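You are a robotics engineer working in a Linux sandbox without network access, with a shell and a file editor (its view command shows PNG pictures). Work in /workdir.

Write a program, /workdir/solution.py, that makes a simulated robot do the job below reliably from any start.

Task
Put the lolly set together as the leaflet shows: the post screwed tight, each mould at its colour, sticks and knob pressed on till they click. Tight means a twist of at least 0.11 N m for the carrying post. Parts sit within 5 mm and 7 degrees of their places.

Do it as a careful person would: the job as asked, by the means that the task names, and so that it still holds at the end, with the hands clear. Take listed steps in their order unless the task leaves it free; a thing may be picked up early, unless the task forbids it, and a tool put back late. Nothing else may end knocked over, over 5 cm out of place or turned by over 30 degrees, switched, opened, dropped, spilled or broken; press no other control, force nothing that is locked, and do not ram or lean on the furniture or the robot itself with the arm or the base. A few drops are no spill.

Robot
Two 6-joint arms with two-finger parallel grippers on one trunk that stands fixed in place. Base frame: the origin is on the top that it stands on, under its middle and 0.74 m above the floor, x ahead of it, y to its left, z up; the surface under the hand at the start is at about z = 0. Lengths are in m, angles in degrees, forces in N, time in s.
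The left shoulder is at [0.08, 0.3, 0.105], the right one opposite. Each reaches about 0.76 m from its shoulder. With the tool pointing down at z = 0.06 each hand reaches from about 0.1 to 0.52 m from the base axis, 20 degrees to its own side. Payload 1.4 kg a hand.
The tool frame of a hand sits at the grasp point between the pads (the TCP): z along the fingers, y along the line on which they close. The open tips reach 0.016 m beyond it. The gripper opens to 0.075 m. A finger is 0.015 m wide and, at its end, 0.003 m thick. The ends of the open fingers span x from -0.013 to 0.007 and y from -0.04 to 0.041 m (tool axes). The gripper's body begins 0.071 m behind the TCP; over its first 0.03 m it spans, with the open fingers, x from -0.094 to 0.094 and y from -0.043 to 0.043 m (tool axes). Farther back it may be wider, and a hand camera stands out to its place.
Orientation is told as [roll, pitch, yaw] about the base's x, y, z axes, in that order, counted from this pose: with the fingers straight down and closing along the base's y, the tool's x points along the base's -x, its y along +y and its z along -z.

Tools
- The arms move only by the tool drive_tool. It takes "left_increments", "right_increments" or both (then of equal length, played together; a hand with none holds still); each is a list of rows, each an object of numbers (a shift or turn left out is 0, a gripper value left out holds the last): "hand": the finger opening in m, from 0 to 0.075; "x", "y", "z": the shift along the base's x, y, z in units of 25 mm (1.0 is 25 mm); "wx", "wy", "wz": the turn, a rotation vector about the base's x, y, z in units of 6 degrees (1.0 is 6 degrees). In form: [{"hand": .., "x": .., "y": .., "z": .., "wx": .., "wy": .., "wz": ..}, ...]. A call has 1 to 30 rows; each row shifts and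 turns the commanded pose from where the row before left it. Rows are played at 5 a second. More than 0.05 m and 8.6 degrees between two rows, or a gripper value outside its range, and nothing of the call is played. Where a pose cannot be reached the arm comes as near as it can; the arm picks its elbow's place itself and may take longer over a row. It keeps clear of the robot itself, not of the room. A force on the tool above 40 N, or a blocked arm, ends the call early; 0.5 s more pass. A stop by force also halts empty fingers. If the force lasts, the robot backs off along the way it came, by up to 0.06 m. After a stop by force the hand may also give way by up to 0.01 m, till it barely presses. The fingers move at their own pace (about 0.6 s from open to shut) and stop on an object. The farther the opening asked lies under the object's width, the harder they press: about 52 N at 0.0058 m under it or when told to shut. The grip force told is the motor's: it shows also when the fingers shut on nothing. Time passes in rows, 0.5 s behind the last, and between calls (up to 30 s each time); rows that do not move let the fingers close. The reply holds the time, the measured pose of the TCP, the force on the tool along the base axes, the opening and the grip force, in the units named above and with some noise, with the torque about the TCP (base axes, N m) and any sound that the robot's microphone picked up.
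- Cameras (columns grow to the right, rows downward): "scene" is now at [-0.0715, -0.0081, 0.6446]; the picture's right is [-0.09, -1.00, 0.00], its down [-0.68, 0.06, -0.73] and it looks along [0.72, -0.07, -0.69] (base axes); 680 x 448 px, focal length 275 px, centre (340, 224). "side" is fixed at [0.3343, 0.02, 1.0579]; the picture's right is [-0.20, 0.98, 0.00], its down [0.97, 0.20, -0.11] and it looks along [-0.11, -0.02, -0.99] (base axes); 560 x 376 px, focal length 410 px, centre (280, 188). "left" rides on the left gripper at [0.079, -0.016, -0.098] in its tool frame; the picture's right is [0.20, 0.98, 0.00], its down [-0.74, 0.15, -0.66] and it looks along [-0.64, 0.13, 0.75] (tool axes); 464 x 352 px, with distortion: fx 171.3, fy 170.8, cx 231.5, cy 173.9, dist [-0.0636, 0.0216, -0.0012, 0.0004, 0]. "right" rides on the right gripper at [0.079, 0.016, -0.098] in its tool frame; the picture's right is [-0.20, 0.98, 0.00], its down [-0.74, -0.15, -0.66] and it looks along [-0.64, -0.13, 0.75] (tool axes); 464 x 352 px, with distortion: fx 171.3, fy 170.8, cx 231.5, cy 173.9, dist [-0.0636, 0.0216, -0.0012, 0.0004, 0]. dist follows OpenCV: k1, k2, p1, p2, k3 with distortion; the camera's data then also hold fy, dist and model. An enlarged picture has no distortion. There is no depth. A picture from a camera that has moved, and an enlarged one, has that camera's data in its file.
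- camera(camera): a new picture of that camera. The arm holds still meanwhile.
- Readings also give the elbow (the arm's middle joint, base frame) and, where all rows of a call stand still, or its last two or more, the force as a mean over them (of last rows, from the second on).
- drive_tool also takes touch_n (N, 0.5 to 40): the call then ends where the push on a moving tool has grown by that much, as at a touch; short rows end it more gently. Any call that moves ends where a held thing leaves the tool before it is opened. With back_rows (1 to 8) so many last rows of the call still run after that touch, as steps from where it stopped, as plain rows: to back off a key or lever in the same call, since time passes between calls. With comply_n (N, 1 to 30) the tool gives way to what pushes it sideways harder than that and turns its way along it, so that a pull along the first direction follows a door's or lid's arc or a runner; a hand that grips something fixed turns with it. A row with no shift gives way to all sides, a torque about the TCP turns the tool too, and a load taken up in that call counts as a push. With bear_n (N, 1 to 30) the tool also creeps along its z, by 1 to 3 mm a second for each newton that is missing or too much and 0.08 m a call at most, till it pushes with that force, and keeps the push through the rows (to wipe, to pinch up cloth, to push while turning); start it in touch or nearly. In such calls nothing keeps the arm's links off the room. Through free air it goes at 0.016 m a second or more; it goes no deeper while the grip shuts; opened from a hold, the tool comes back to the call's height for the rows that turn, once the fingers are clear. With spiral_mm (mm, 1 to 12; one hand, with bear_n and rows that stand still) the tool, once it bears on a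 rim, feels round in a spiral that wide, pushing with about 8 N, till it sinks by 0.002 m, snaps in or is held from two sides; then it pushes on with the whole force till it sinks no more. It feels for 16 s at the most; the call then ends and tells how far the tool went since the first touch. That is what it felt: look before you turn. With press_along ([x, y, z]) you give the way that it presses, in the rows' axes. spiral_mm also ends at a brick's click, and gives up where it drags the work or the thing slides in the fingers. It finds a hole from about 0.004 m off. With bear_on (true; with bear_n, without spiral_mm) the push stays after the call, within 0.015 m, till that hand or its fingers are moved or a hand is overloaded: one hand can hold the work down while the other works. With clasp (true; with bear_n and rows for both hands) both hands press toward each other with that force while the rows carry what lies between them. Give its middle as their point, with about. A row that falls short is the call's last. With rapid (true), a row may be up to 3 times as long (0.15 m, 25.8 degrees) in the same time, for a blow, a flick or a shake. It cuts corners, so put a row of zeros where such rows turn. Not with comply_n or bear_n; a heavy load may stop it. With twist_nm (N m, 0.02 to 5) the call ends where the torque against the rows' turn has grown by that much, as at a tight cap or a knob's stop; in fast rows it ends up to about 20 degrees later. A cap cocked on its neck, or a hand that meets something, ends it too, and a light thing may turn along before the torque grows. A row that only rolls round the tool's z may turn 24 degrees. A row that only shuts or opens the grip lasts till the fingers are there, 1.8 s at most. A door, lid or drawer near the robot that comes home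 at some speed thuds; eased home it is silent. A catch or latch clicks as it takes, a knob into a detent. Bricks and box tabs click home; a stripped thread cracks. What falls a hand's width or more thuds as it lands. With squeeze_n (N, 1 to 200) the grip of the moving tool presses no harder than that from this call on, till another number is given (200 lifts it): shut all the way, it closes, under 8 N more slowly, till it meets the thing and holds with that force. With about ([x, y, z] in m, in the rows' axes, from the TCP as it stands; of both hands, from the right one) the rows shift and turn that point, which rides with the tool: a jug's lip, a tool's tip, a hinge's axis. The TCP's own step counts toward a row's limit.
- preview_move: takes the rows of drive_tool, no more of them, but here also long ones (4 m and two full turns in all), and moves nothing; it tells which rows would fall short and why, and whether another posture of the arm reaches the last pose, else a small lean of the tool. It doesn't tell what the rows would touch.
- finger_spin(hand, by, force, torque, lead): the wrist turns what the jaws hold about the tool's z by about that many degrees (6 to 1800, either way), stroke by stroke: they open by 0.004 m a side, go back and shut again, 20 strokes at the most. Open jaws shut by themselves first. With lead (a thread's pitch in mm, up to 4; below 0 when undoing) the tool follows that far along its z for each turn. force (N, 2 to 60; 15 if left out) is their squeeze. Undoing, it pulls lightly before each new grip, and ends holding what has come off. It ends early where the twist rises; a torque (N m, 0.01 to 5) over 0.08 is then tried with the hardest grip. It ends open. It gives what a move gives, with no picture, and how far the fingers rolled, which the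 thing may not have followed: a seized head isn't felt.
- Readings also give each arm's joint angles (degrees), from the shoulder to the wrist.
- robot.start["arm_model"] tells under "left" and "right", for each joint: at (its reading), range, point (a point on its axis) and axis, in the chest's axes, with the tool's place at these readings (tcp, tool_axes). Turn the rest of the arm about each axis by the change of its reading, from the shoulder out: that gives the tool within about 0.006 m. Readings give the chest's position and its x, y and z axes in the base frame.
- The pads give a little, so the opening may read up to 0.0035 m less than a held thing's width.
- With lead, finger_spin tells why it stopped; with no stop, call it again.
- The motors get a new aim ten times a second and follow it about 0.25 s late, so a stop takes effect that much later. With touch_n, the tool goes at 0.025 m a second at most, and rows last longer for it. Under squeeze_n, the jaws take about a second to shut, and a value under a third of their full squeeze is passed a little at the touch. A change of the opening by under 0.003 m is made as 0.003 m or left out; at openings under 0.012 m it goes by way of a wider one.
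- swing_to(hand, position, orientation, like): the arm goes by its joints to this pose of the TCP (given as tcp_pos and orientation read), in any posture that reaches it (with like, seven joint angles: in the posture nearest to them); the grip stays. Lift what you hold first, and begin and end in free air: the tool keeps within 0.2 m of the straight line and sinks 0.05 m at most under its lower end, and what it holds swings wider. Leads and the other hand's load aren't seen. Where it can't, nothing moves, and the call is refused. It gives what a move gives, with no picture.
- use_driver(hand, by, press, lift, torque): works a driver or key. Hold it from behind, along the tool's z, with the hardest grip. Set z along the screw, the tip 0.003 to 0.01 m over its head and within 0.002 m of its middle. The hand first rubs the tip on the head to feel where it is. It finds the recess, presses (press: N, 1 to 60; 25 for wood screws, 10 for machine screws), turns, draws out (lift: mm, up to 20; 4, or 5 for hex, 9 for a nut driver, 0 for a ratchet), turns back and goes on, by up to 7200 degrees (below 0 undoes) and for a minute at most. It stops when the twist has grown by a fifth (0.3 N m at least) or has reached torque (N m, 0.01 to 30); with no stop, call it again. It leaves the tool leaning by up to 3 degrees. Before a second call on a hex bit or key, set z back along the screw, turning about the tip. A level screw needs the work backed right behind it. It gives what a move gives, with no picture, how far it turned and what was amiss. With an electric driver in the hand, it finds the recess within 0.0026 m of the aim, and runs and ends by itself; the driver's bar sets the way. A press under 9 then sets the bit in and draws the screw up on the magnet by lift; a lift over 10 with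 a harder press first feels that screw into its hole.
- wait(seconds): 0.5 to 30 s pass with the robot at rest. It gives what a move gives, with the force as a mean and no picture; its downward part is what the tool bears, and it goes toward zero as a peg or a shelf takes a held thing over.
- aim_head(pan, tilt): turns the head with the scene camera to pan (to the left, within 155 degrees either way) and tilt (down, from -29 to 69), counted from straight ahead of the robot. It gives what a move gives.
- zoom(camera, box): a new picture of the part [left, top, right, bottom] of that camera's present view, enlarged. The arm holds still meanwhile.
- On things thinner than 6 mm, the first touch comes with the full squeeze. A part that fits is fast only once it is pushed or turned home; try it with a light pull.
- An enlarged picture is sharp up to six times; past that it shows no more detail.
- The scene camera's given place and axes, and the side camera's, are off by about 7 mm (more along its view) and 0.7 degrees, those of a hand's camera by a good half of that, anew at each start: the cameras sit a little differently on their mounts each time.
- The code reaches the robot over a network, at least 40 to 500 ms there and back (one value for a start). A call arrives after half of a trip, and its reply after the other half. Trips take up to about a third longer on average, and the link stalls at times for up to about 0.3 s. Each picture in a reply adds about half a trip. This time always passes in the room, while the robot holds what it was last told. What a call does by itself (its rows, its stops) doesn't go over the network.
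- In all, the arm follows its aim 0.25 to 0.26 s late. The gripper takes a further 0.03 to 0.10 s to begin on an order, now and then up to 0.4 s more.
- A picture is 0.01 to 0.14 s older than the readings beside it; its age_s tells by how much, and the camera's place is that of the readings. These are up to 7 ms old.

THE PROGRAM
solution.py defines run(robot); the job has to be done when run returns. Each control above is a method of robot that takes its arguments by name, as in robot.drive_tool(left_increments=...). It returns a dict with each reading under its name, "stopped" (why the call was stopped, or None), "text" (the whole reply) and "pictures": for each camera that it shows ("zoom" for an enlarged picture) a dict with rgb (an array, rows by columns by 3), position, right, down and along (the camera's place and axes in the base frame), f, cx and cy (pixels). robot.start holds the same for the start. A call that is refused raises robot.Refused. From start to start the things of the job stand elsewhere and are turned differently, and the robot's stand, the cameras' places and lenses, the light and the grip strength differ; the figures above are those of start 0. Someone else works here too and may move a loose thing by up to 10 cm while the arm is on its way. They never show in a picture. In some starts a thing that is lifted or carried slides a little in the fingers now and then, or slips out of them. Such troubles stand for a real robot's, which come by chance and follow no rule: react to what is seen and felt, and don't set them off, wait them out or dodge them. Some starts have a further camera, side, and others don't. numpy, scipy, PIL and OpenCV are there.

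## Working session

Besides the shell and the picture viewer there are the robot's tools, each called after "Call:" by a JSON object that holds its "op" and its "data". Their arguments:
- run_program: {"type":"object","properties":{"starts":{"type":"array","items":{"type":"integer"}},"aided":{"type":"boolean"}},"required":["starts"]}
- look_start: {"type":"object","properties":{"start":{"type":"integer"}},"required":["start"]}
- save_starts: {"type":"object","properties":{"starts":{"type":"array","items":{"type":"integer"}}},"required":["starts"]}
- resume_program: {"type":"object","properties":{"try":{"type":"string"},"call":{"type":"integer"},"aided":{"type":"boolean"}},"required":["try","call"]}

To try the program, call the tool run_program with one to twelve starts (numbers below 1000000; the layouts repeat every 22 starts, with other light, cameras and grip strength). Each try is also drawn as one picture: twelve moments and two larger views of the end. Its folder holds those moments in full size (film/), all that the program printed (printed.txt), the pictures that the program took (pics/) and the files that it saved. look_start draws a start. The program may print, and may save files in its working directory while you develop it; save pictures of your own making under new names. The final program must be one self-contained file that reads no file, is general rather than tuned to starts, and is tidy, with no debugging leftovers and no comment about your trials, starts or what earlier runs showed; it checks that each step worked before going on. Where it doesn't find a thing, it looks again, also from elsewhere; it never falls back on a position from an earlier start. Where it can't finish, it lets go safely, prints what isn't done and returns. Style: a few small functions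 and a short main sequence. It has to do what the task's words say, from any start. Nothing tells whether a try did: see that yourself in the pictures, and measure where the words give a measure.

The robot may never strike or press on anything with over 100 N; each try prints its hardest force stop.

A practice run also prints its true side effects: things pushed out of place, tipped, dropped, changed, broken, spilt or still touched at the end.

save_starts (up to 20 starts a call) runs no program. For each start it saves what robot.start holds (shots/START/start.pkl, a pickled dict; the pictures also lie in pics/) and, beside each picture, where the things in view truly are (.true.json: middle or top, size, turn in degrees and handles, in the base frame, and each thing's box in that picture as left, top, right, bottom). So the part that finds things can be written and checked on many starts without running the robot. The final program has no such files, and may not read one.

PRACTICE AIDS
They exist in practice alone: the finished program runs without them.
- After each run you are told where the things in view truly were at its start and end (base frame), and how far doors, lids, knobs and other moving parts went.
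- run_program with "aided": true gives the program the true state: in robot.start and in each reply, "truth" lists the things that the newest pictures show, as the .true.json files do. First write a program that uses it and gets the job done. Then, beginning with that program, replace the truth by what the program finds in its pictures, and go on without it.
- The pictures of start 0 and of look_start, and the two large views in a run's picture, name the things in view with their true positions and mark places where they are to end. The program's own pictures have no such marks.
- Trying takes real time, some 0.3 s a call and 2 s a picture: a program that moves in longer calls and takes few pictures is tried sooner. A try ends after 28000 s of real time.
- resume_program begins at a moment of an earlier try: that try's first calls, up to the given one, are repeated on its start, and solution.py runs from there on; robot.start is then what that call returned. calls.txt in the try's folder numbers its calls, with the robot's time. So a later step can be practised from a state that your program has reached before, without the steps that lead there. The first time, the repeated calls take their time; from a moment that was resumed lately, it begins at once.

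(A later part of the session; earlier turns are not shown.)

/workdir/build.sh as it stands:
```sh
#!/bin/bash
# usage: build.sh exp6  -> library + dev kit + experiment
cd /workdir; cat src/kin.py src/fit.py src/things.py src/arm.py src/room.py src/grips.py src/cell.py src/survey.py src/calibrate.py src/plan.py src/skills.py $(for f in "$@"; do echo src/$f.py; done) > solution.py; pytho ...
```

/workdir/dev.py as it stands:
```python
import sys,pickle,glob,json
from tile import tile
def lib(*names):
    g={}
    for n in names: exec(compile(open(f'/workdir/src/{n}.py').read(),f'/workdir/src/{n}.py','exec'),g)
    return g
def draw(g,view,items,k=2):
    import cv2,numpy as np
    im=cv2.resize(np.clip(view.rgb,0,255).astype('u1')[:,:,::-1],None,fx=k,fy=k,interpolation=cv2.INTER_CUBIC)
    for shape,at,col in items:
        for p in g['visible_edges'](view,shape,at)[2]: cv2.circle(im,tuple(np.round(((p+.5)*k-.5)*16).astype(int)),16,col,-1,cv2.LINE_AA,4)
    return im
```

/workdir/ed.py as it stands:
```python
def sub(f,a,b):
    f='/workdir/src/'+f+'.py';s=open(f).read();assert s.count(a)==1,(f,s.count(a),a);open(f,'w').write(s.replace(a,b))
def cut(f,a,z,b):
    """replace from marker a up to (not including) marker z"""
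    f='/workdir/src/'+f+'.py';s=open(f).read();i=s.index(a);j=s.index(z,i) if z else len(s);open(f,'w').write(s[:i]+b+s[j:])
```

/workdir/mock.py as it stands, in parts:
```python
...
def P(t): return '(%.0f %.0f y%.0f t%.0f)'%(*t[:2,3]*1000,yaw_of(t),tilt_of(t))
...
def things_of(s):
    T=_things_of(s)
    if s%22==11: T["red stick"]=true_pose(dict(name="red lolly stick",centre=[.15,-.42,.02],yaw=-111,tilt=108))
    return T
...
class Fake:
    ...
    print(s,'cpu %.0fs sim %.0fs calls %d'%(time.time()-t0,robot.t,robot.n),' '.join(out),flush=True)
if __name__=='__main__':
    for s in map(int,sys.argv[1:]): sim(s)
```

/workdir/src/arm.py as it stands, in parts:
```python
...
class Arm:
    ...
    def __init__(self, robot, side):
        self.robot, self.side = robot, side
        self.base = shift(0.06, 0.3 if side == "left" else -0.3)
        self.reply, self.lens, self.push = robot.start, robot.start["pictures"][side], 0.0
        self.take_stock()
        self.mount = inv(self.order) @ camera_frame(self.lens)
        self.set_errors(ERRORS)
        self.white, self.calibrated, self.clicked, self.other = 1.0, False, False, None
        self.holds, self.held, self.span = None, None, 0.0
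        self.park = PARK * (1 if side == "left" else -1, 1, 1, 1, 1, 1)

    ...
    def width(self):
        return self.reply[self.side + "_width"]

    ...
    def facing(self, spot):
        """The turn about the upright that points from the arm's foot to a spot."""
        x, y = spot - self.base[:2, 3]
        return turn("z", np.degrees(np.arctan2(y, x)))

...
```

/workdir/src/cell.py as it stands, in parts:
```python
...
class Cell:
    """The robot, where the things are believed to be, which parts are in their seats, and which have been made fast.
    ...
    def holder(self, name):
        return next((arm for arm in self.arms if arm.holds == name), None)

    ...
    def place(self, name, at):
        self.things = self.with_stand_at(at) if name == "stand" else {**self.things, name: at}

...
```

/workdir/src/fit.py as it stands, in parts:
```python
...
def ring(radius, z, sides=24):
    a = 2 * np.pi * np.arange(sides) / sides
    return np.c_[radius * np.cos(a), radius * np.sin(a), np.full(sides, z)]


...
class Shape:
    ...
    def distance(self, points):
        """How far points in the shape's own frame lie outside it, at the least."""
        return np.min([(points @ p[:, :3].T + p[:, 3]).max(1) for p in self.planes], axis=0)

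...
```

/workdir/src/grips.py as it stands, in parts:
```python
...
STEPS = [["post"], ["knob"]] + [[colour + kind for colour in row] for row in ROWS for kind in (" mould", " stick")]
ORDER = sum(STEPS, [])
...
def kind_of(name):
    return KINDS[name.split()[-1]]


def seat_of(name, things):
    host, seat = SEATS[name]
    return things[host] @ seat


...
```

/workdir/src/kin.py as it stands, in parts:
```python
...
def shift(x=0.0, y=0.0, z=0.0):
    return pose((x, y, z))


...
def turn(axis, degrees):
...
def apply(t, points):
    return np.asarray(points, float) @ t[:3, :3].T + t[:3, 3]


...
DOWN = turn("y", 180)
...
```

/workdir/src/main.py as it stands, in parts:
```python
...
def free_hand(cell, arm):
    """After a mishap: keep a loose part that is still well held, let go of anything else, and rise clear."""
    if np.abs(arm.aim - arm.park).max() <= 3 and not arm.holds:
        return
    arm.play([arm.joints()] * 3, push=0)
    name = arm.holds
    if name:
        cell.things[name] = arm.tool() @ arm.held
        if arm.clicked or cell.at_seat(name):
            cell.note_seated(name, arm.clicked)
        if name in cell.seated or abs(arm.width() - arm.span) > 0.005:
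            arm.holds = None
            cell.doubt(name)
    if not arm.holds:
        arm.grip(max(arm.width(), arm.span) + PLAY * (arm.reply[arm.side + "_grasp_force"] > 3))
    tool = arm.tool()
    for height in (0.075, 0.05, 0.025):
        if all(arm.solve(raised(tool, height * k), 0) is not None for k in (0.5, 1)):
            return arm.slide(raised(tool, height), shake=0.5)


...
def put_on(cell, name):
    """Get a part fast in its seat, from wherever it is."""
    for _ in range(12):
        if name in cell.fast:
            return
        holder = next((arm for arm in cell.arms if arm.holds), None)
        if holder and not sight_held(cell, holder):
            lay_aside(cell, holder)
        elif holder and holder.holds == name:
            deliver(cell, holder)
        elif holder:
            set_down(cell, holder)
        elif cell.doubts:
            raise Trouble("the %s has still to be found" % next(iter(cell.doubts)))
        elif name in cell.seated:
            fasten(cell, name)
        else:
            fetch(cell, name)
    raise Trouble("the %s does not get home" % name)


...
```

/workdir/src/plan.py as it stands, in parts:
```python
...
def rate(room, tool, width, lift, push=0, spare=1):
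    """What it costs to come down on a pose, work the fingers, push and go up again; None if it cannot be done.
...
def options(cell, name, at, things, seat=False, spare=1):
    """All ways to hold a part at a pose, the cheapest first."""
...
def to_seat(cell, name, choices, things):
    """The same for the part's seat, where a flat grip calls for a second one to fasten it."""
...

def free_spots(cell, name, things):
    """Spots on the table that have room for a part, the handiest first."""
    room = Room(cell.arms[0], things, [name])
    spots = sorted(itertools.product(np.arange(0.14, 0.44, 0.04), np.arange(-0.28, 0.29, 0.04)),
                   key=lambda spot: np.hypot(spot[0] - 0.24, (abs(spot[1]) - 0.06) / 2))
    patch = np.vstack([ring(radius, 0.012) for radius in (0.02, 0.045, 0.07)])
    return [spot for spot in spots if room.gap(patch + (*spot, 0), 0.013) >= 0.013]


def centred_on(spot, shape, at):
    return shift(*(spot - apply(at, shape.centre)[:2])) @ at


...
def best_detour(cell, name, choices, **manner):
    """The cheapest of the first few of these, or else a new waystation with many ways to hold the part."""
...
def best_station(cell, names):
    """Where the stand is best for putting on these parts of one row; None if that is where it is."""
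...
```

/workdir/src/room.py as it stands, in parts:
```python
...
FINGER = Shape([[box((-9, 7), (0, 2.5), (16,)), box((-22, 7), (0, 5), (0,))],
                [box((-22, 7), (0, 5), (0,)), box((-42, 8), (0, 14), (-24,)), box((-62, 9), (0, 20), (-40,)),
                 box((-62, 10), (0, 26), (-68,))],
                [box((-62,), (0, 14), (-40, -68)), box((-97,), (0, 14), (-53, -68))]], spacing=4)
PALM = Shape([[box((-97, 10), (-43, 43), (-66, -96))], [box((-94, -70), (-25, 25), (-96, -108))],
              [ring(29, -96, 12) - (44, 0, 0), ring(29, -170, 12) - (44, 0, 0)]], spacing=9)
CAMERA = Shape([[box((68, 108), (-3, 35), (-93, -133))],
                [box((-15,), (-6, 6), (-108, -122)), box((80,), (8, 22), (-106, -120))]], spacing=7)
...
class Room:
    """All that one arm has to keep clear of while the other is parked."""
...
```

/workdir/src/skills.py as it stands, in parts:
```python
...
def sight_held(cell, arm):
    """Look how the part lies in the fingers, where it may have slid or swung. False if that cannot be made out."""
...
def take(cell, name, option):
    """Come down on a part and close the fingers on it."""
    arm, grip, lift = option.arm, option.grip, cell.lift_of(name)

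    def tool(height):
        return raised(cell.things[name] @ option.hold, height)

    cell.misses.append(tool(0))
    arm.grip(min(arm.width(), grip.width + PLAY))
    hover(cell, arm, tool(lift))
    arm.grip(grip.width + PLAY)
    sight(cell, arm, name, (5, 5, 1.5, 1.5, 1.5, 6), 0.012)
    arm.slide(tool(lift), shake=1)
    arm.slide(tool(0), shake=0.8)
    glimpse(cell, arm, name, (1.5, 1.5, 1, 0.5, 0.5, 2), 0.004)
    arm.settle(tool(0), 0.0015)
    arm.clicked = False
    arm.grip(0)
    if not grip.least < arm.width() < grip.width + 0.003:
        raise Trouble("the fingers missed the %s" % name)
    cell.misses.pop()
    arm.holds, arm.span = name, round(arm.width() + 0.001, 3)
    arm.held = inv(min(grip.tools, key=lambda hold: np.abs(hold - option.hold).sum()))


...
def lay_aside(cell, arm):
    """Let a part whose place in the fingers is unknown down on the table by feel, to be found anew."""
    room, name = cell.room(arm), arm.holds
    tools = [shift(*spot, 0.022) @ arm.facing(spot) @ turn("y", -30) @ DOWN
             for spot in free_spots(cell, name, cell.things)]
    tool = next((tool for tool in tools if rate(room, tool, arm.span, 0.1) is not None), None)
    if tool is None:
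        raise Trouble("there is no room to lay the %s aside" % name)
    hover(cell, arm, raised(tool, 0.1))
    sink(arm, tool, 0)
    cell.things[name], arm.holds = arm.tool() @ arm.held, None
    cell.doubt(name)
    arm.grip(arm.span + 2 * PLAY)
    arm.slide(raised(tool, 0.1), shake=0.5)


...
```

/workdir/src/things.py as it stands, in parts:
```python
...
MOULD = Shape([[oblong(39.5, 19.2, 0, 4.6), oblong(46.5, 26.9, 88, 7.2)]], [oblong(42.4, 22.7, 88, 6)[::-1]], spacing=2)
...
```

```bash
cd /workdir && rm -rf src_tidy && cp -r src src_tidy && python - <<'E'
from ed import *
sub('plan','''def free_spots(cell, name, things):''','''def free_spots(cell, name, things, radius=0.07):''')
sub('plan','''    patch = np.vstack([ring(radius, 0.012) for radius in (0.02, 0.045, 0.07)])''','''    patch = np.vstack([ring(size, 0.012) for size in np.linspace(0.02, radius, 3)])''')
sub('skills','''    tools = [shift(*spot, 0.022) @ arm.facing(spot) @ turn("y", -30) @ DOWN
             for spot in free_spots(cell, name, cell.things)]
    tool = next((tool for tool in tools if rate(room, tool, arm.span, 0.1) is not None), None)
''','''    tools = (shift(*spot, 0.022) @ arm.facing(spot) @ turn("z", yaw) @ turn("y", -tilt) @ DOWN
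             for radius in (0.07, 0.05) for spot in free_spots(cell, name, cell.things, radius)
             for yaw in (0, -25, 25) for tilt in (30, 10, 50))
    tool = next((tool for tool in tools if rate(room, tool, arm.span, 0.1) is not None), None)
''')
sub('skills','"""Let a part whose place in the fingers is unknown down on the table by feel, to be found anew."""','"""Let a part that is badly held down on the table by feel, to be found anew."""')
sub('arm','self.holds, self.held, self.span = None, None, 0.0','self.holds, self.held, self.span, self.snags = None, None, 0.0, 0')
sub('skills','arm.holds, arm.span = name, round(arm.width() + 0.001, 3)','arm.holds, arm.span, arm.snags = name, round(arm.width() + 0.001, 3), 0')
sub('main','''        cell.things[name] = arm.tool() @ arm.held
        if arm.clicked''','''        cell.things[name] = arm.tool() @ arm.held
        arm.snags += 1
        if arm.clicked''')
sub('main','if holder and not sight_held(cell, holder):','if holder and (holder.snags > 2 or not sight_held(cell, holder)):')
E
cat > drop.py <<'E'
"""Offline: can the planner recover a part that lies at a random free place? And is there room to lay a part aside?"""
from mock import *
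import collections
def trial(s,name,seed):
    rnd=np.random.default_rng(seed);robot=Fake(s);T=things_of(s);cell=Cell(robot);robot.cell=cell;cell.things=dict(T);cell.doubts={}
    for a in cell.arms: a.aim=a.park;a.joints=(lambda a=a:a.park)
    done=ORDER[:ORDER.index(name)];done=[n for n in done if n in T]
    for n in done: cell.things[n]=seat_of(n,cell.things)
    cell.seated=list(done);cell.fast=set(done)
    if 'knob' in done:
        step=next(st for st in STEPS if name in st);goal=best_station(cell,[n for n in step if n not in done and n in T])
        if goal is not None: cell.place('stand',goal)
    aside=[]
    for a in cell.arms:
        room=Room(a,cell.things,[name])
        tools=(shift(*spot,0.022)@a.facing(spot)@turn("z",yaw)@turn("y",-tilt)@DOWN for radius in (0.07,0.05) for spot in free_spots(cell,name,cell.things,radius) for yaw in (0,-25,25) for tilt in (30,10,50))
        aside.append(any(rate(room,t,0.024,0.1) is not None for t in tools))
    kind=kind_of(name);room=Room(cell.arms[0],cell.things,[name]);a,b=T[name][:2,3],seat_of(name,cell.things)[:2,3]
    while True:
        spot=a+(b-a)*rnd.uniform()+rnd.normal(0,.05,2);k=rnd.integers(len(kind.rests)) if kind.shape is not MOULD else rnd.choice([1,1,1,2])
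        at=centred_on(spot,kind.shape,turn('z',rnd.uniform(0,360))@kind.rests[k]);pts=apply(at,kind.shape.skin)
        if spot[0]<.48 and all(sh.distance(apply(i,pts[::5])).min()>.002 for sh,i in room.bodies if sh not in (FINGER,PALM,CAMERA)): break
    cell.things[name]=at;t=time.time()
    try:
        if 'knob' in done:
            goal=best_station(cell,[n for n in step if n not in done and n in T])
            if goal is not None: cell.place('stand',goal)
        ch=options(cell,name,at,cell.things) or options(cell,name,at,cell.things,spare=0)
        r='direct' if to_seat(cell,name,ch,cell.things) else 'detour%.0f'%best_detour(cell,name,ch).cost
    except Trouble as e: r='NOWAY(%d picks)'%len(ch)
    print(s,name,'rest',k,P(at),'aside',aside,r,'%.0fs'%(time.time()-t),flush=True)
if __name__=='__main__':
    first=int(sys.argv[1])
    for i in range(first,first+int(sys.argv[2])):
        rnd=np.random.default_rng(i);s=int(rnd.integers(22));name=ORDER[rnd.integers(14)] if i%3 else ORDER[rnd.integers(2)]
        if name in things_of(s): trial(s,name,i)
E
./build.sh main; (timeout 420 python drop.py 0 40 > /tmp/drop0.txt 2>&1 & timeout 420 python drop.py 100 40 > /tmp/drop1.txt 2>&1; wait); cat /tmp/drop0.txt /tmp/drop1.txt | sort -k2,3
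```

```text
0 blue mould rest 1 (439 15 y-165 t88) aside [True, True] detour9 2s
10 blue mould rest 2 (462 57 y128 t88) aside [True, True] detour8 3s
13 blue mould rest 1 (389 101 y16 t88) aside [True, True] detour12 3s
15 blue mould rest 1 (283 77 y-6 t88) aside [True, True] detour11 2s
2 blue mould rest 2 (439 83 y162 t88) aside [True, True] detour5 8s
3 blue mould rest 1 (198 49 y138 t88) aside [True, True] direct 2s
10 blue stick rest 3 (145 -273 y100 t68) aside [True, True] detour12 7s
12 blue stick rest 2 (207 -132 y-71 t115) aside [True, True] NOWAY(14 picks) 11s
19 blue stick rest 3 (151 -23 y28 t68) aside [True, True] direct 3s
19 green mould rest 2 (221 118 y-2 t88) aside [True, True] direct 6s
11 green stick rest 2 (401 -127 y91 t115) aside [True, True] NOWAY(3 picks) 13s
12 green stick rest 3 (306 -130 y-31 t68) aside [True, True] NOWAY(201 picks) 54s
13 green stick rest 3 (252 87 y-17 t68) aside [True, True] detour6 10s
15 green stick rest 3 (339 117 y-141 t68) aside [True, True] detour18 18s
17 green stick rest 0 (433 -96 y153 t108) aside [True, True] detour13 11s
17 green stick rest 3 (419 -114 y90 t68) aside [True, True] NOWAY(4 picks) 14s
6 green stick rest 1 (218 -30 y106 t74) aside [True, True] detour14 13s
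8 green stick rest 2 (229 9 y-26 t115) aside [True, True] detour19 4s
9 green stick rest 2 (235 -154 y-77 t115) aside [True, True] detour21 12s
0 knob rest 0 (315 -75 y37 t0) aside [True, True] direct 1s
0 knob rest 0 (383 -77 y77 t0) aside [True, True] direct 1s
0 knob rest 1 (422 -87 y40 t78) aside [True, True] NOWAY(2 picks) 1s
10 knob rest 0 (433 -99 y80 t0) aside [True, True] direct 2s
14 knob rest 0 (441 -57 y123 t0) aside [True, True] direct 1s
18 knob rest 1 (426 -105 y83 t78) aside [True, True] NOWAY(0 picks) 15s
2 knob rest 0 (436 -136 y56 t0) aside [True, True] direct 2s
2 knob rest 0 (450 -83 y-15 t0) aside [True, True] direct 1s
20 knob rest 1 (395 -131 y89 t78) aside [True, True] direct 15s
21 knob rest 0 (424 -124 y-1 t0) aside [True, True] direct 1s
3 knob rest 0 (399 -92 y-141 t0) aside [True, True] direct 1s
4 knob rest 0 (361 -114 y113 t0) aside [True, True] direct 1s
6 knob rest 0 (475 -160 y-133 t0) aside [True, True] NOWAY(0 picks) 3s
6 knob rest 1 (380 -140 y-99 t78) aside [True, True] NOWAY(0 picks) 27s
7 knob rest 0 (432 -113 y30 t0) aside [True, True] direct 1s
9 knob rest 0 (393 -96 y38 t0) aside [True, True] direct 1s
9 knob rest 1 (379 -116 y-102 t78) aside [True, True] direct 16s
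18 orange mould rest 1 (259 171 y-39 t88) aside [True, True] detour10 7s
19 orange mould rest 1 (305 125 y-110 t88) aside [True, True] detour9 5s
15 orange stick rest 3 (426 -413 y-26 t68) aside [True, True] NOWAY(10 picks) 21s
18 orange stick rest 1 (143 -114 y-67 t74) aside [True, True] direct 1s
5 orange stick rest 3 (322 -459 y43 t68) aside [True, True] NOWAY(1 picks) 17s
1 post rest 0 (328 -155 y99 t92) aside [True, True] NOWAY(0 picks) 6s
10 post rest 0 (362 -55 y89 t92) aside [True, True] NOWAY(0 picks) 6s
11 post rest 0 (383 -189 y162 t92) aside [True, True] NOWAY(0 picks) 10s
12 post rest 0 (279 -91 y-158 t92) aside [True, True] direct 5s
13 post rest 0 (456 -318 y1 t92) aside [True, True] NOWAY(0 picks) 8s
17 post rest 0 (363 -156 y94 t92) aside [True, True] NOWAY(0 picks) 6s
18 post rest 0 (499 -102 y-93 t92) aside [True, True] NOWAY(2 picks) 13s
19 post rest 0 (267 -110 y74 t92) aside [True, True] direct 8s
19 post rest 0 (318 -127 y90 t92) aside [True, True] NOWAY(0 picks) 6s
2 post rest 0 (198 -226 y-140 t92) aside [True, True] direct 6s
20 post rest 0 (405 -145 y145 t92) aside [True, True] NOWAY(0 picks) 8s
6 post rest 0 (174 -180 y121 t92) aside [True, True] NOWAY(0 picks) 11s
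6 post rest 0 (360 -111 y66 t92) aside [True, True] NOWAY(0 picks) 7s
8 post rest 0 (346 -139 y89 t92) aside [True, True] NOWAY(0 picks) 6s
8 post rest 0 (428 -149 y176 t92) aside [True, True] direct 10s
9 post rest 0 (318 -81 y85 t92) aside [True, True] NOWAY(1 picks) 7s
20 purple mould rest 1 (283 112 y-73 t88) aside [True, True] direct 1s
5 purple mould rest 2 (204 95 y-146 t88) aside [True, True] NOWAY(8 picks) 13s
14 purple stick rest 2 (279 -53 y-161 t115) aside [True, True] NOWAY(2 picks) 8s
14 purple stick rest 2 (396 -60 y-154 t115) aside [True, True] detour18 16s
15 purple stick rest 3 (311 -74 y96 t68) aside [True, True] NOWAY(10 picks) 19s
16 purple stick rest 1 (415 -116 y-122 t74) aside [True, True] direct 3s
16 purple stick rest 3 (389 -75 y-150 t68) aside [True, True] NOWAY(5 picks) 11s
18 purple stick rest 2 (347 -41 y-143 t115) aside [True, True] NOWAY(1 picks) 12s
3 purple stick rest 1 (282 -107 y36 t74) aside [True, True] detour16 49s
9 purple stick rest 3 (381 -96 y178 t68) aside [True, True] detour7 7s
12 red mould rest 2 (442 147 y59 t88) aside [True, True] NOWAY(0 picks) 10s
15 red mould rest 1 (348 129 y70 t88) aside [True, True] detour13 9s
2 red mould rest 1 (461 145 y-61 t88) aside [True, True] detour6 3s
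10 red stick rest 1 (214 -187 y-165 t74) aside [True, True] direct 0s
11 red stick rest 1 (180 -432 y67 t74) aside [True, True] detour23 15s
12 red stick rest 1 (280 -78 y75 t74) aside [True, True] direct 4s
11 yellow mould rest 1 (468 347 y-76 t88) aside [True, True] detour9 11s
19 yellow mould rest 2 (409 406 y-177 t88) aside [True, True] NOWAY(1 picks) 7s
5 yellow mould rest 1 (458 135 y-22 t88) aside [True, True] detour7 11s
12 yellow stick rest 3 (302 -28 y112 t68) aside [True, True] direct 3s
16 yellow stick rest 1 (198 -162 y165 t74) aside [True, True] direct 2s
9 yellow stick rest 1 (151 -108 y-18 t74) aside [True, True] direct 12s
```

```bash
cd /workdir && rm -rf src_v035 && cp -r src src_v035 && ./build.sh main devkit expkit && timeout 100 python sv3.py 034_start247 034_start249 2>&1 | cut -c1-250
```

```text
034_start247 14s 26 off [  5. -11.  -0.] MISSING [] BAD ['red stick [ 11 -11  -8] (158 -431 13 y-127 t83)'] DOUBT {'red stick': np.float64(0.51)}
034_start249 11s 21 off [14. -6. -0.] MISSING [] BAD [] DOUBT {}
```

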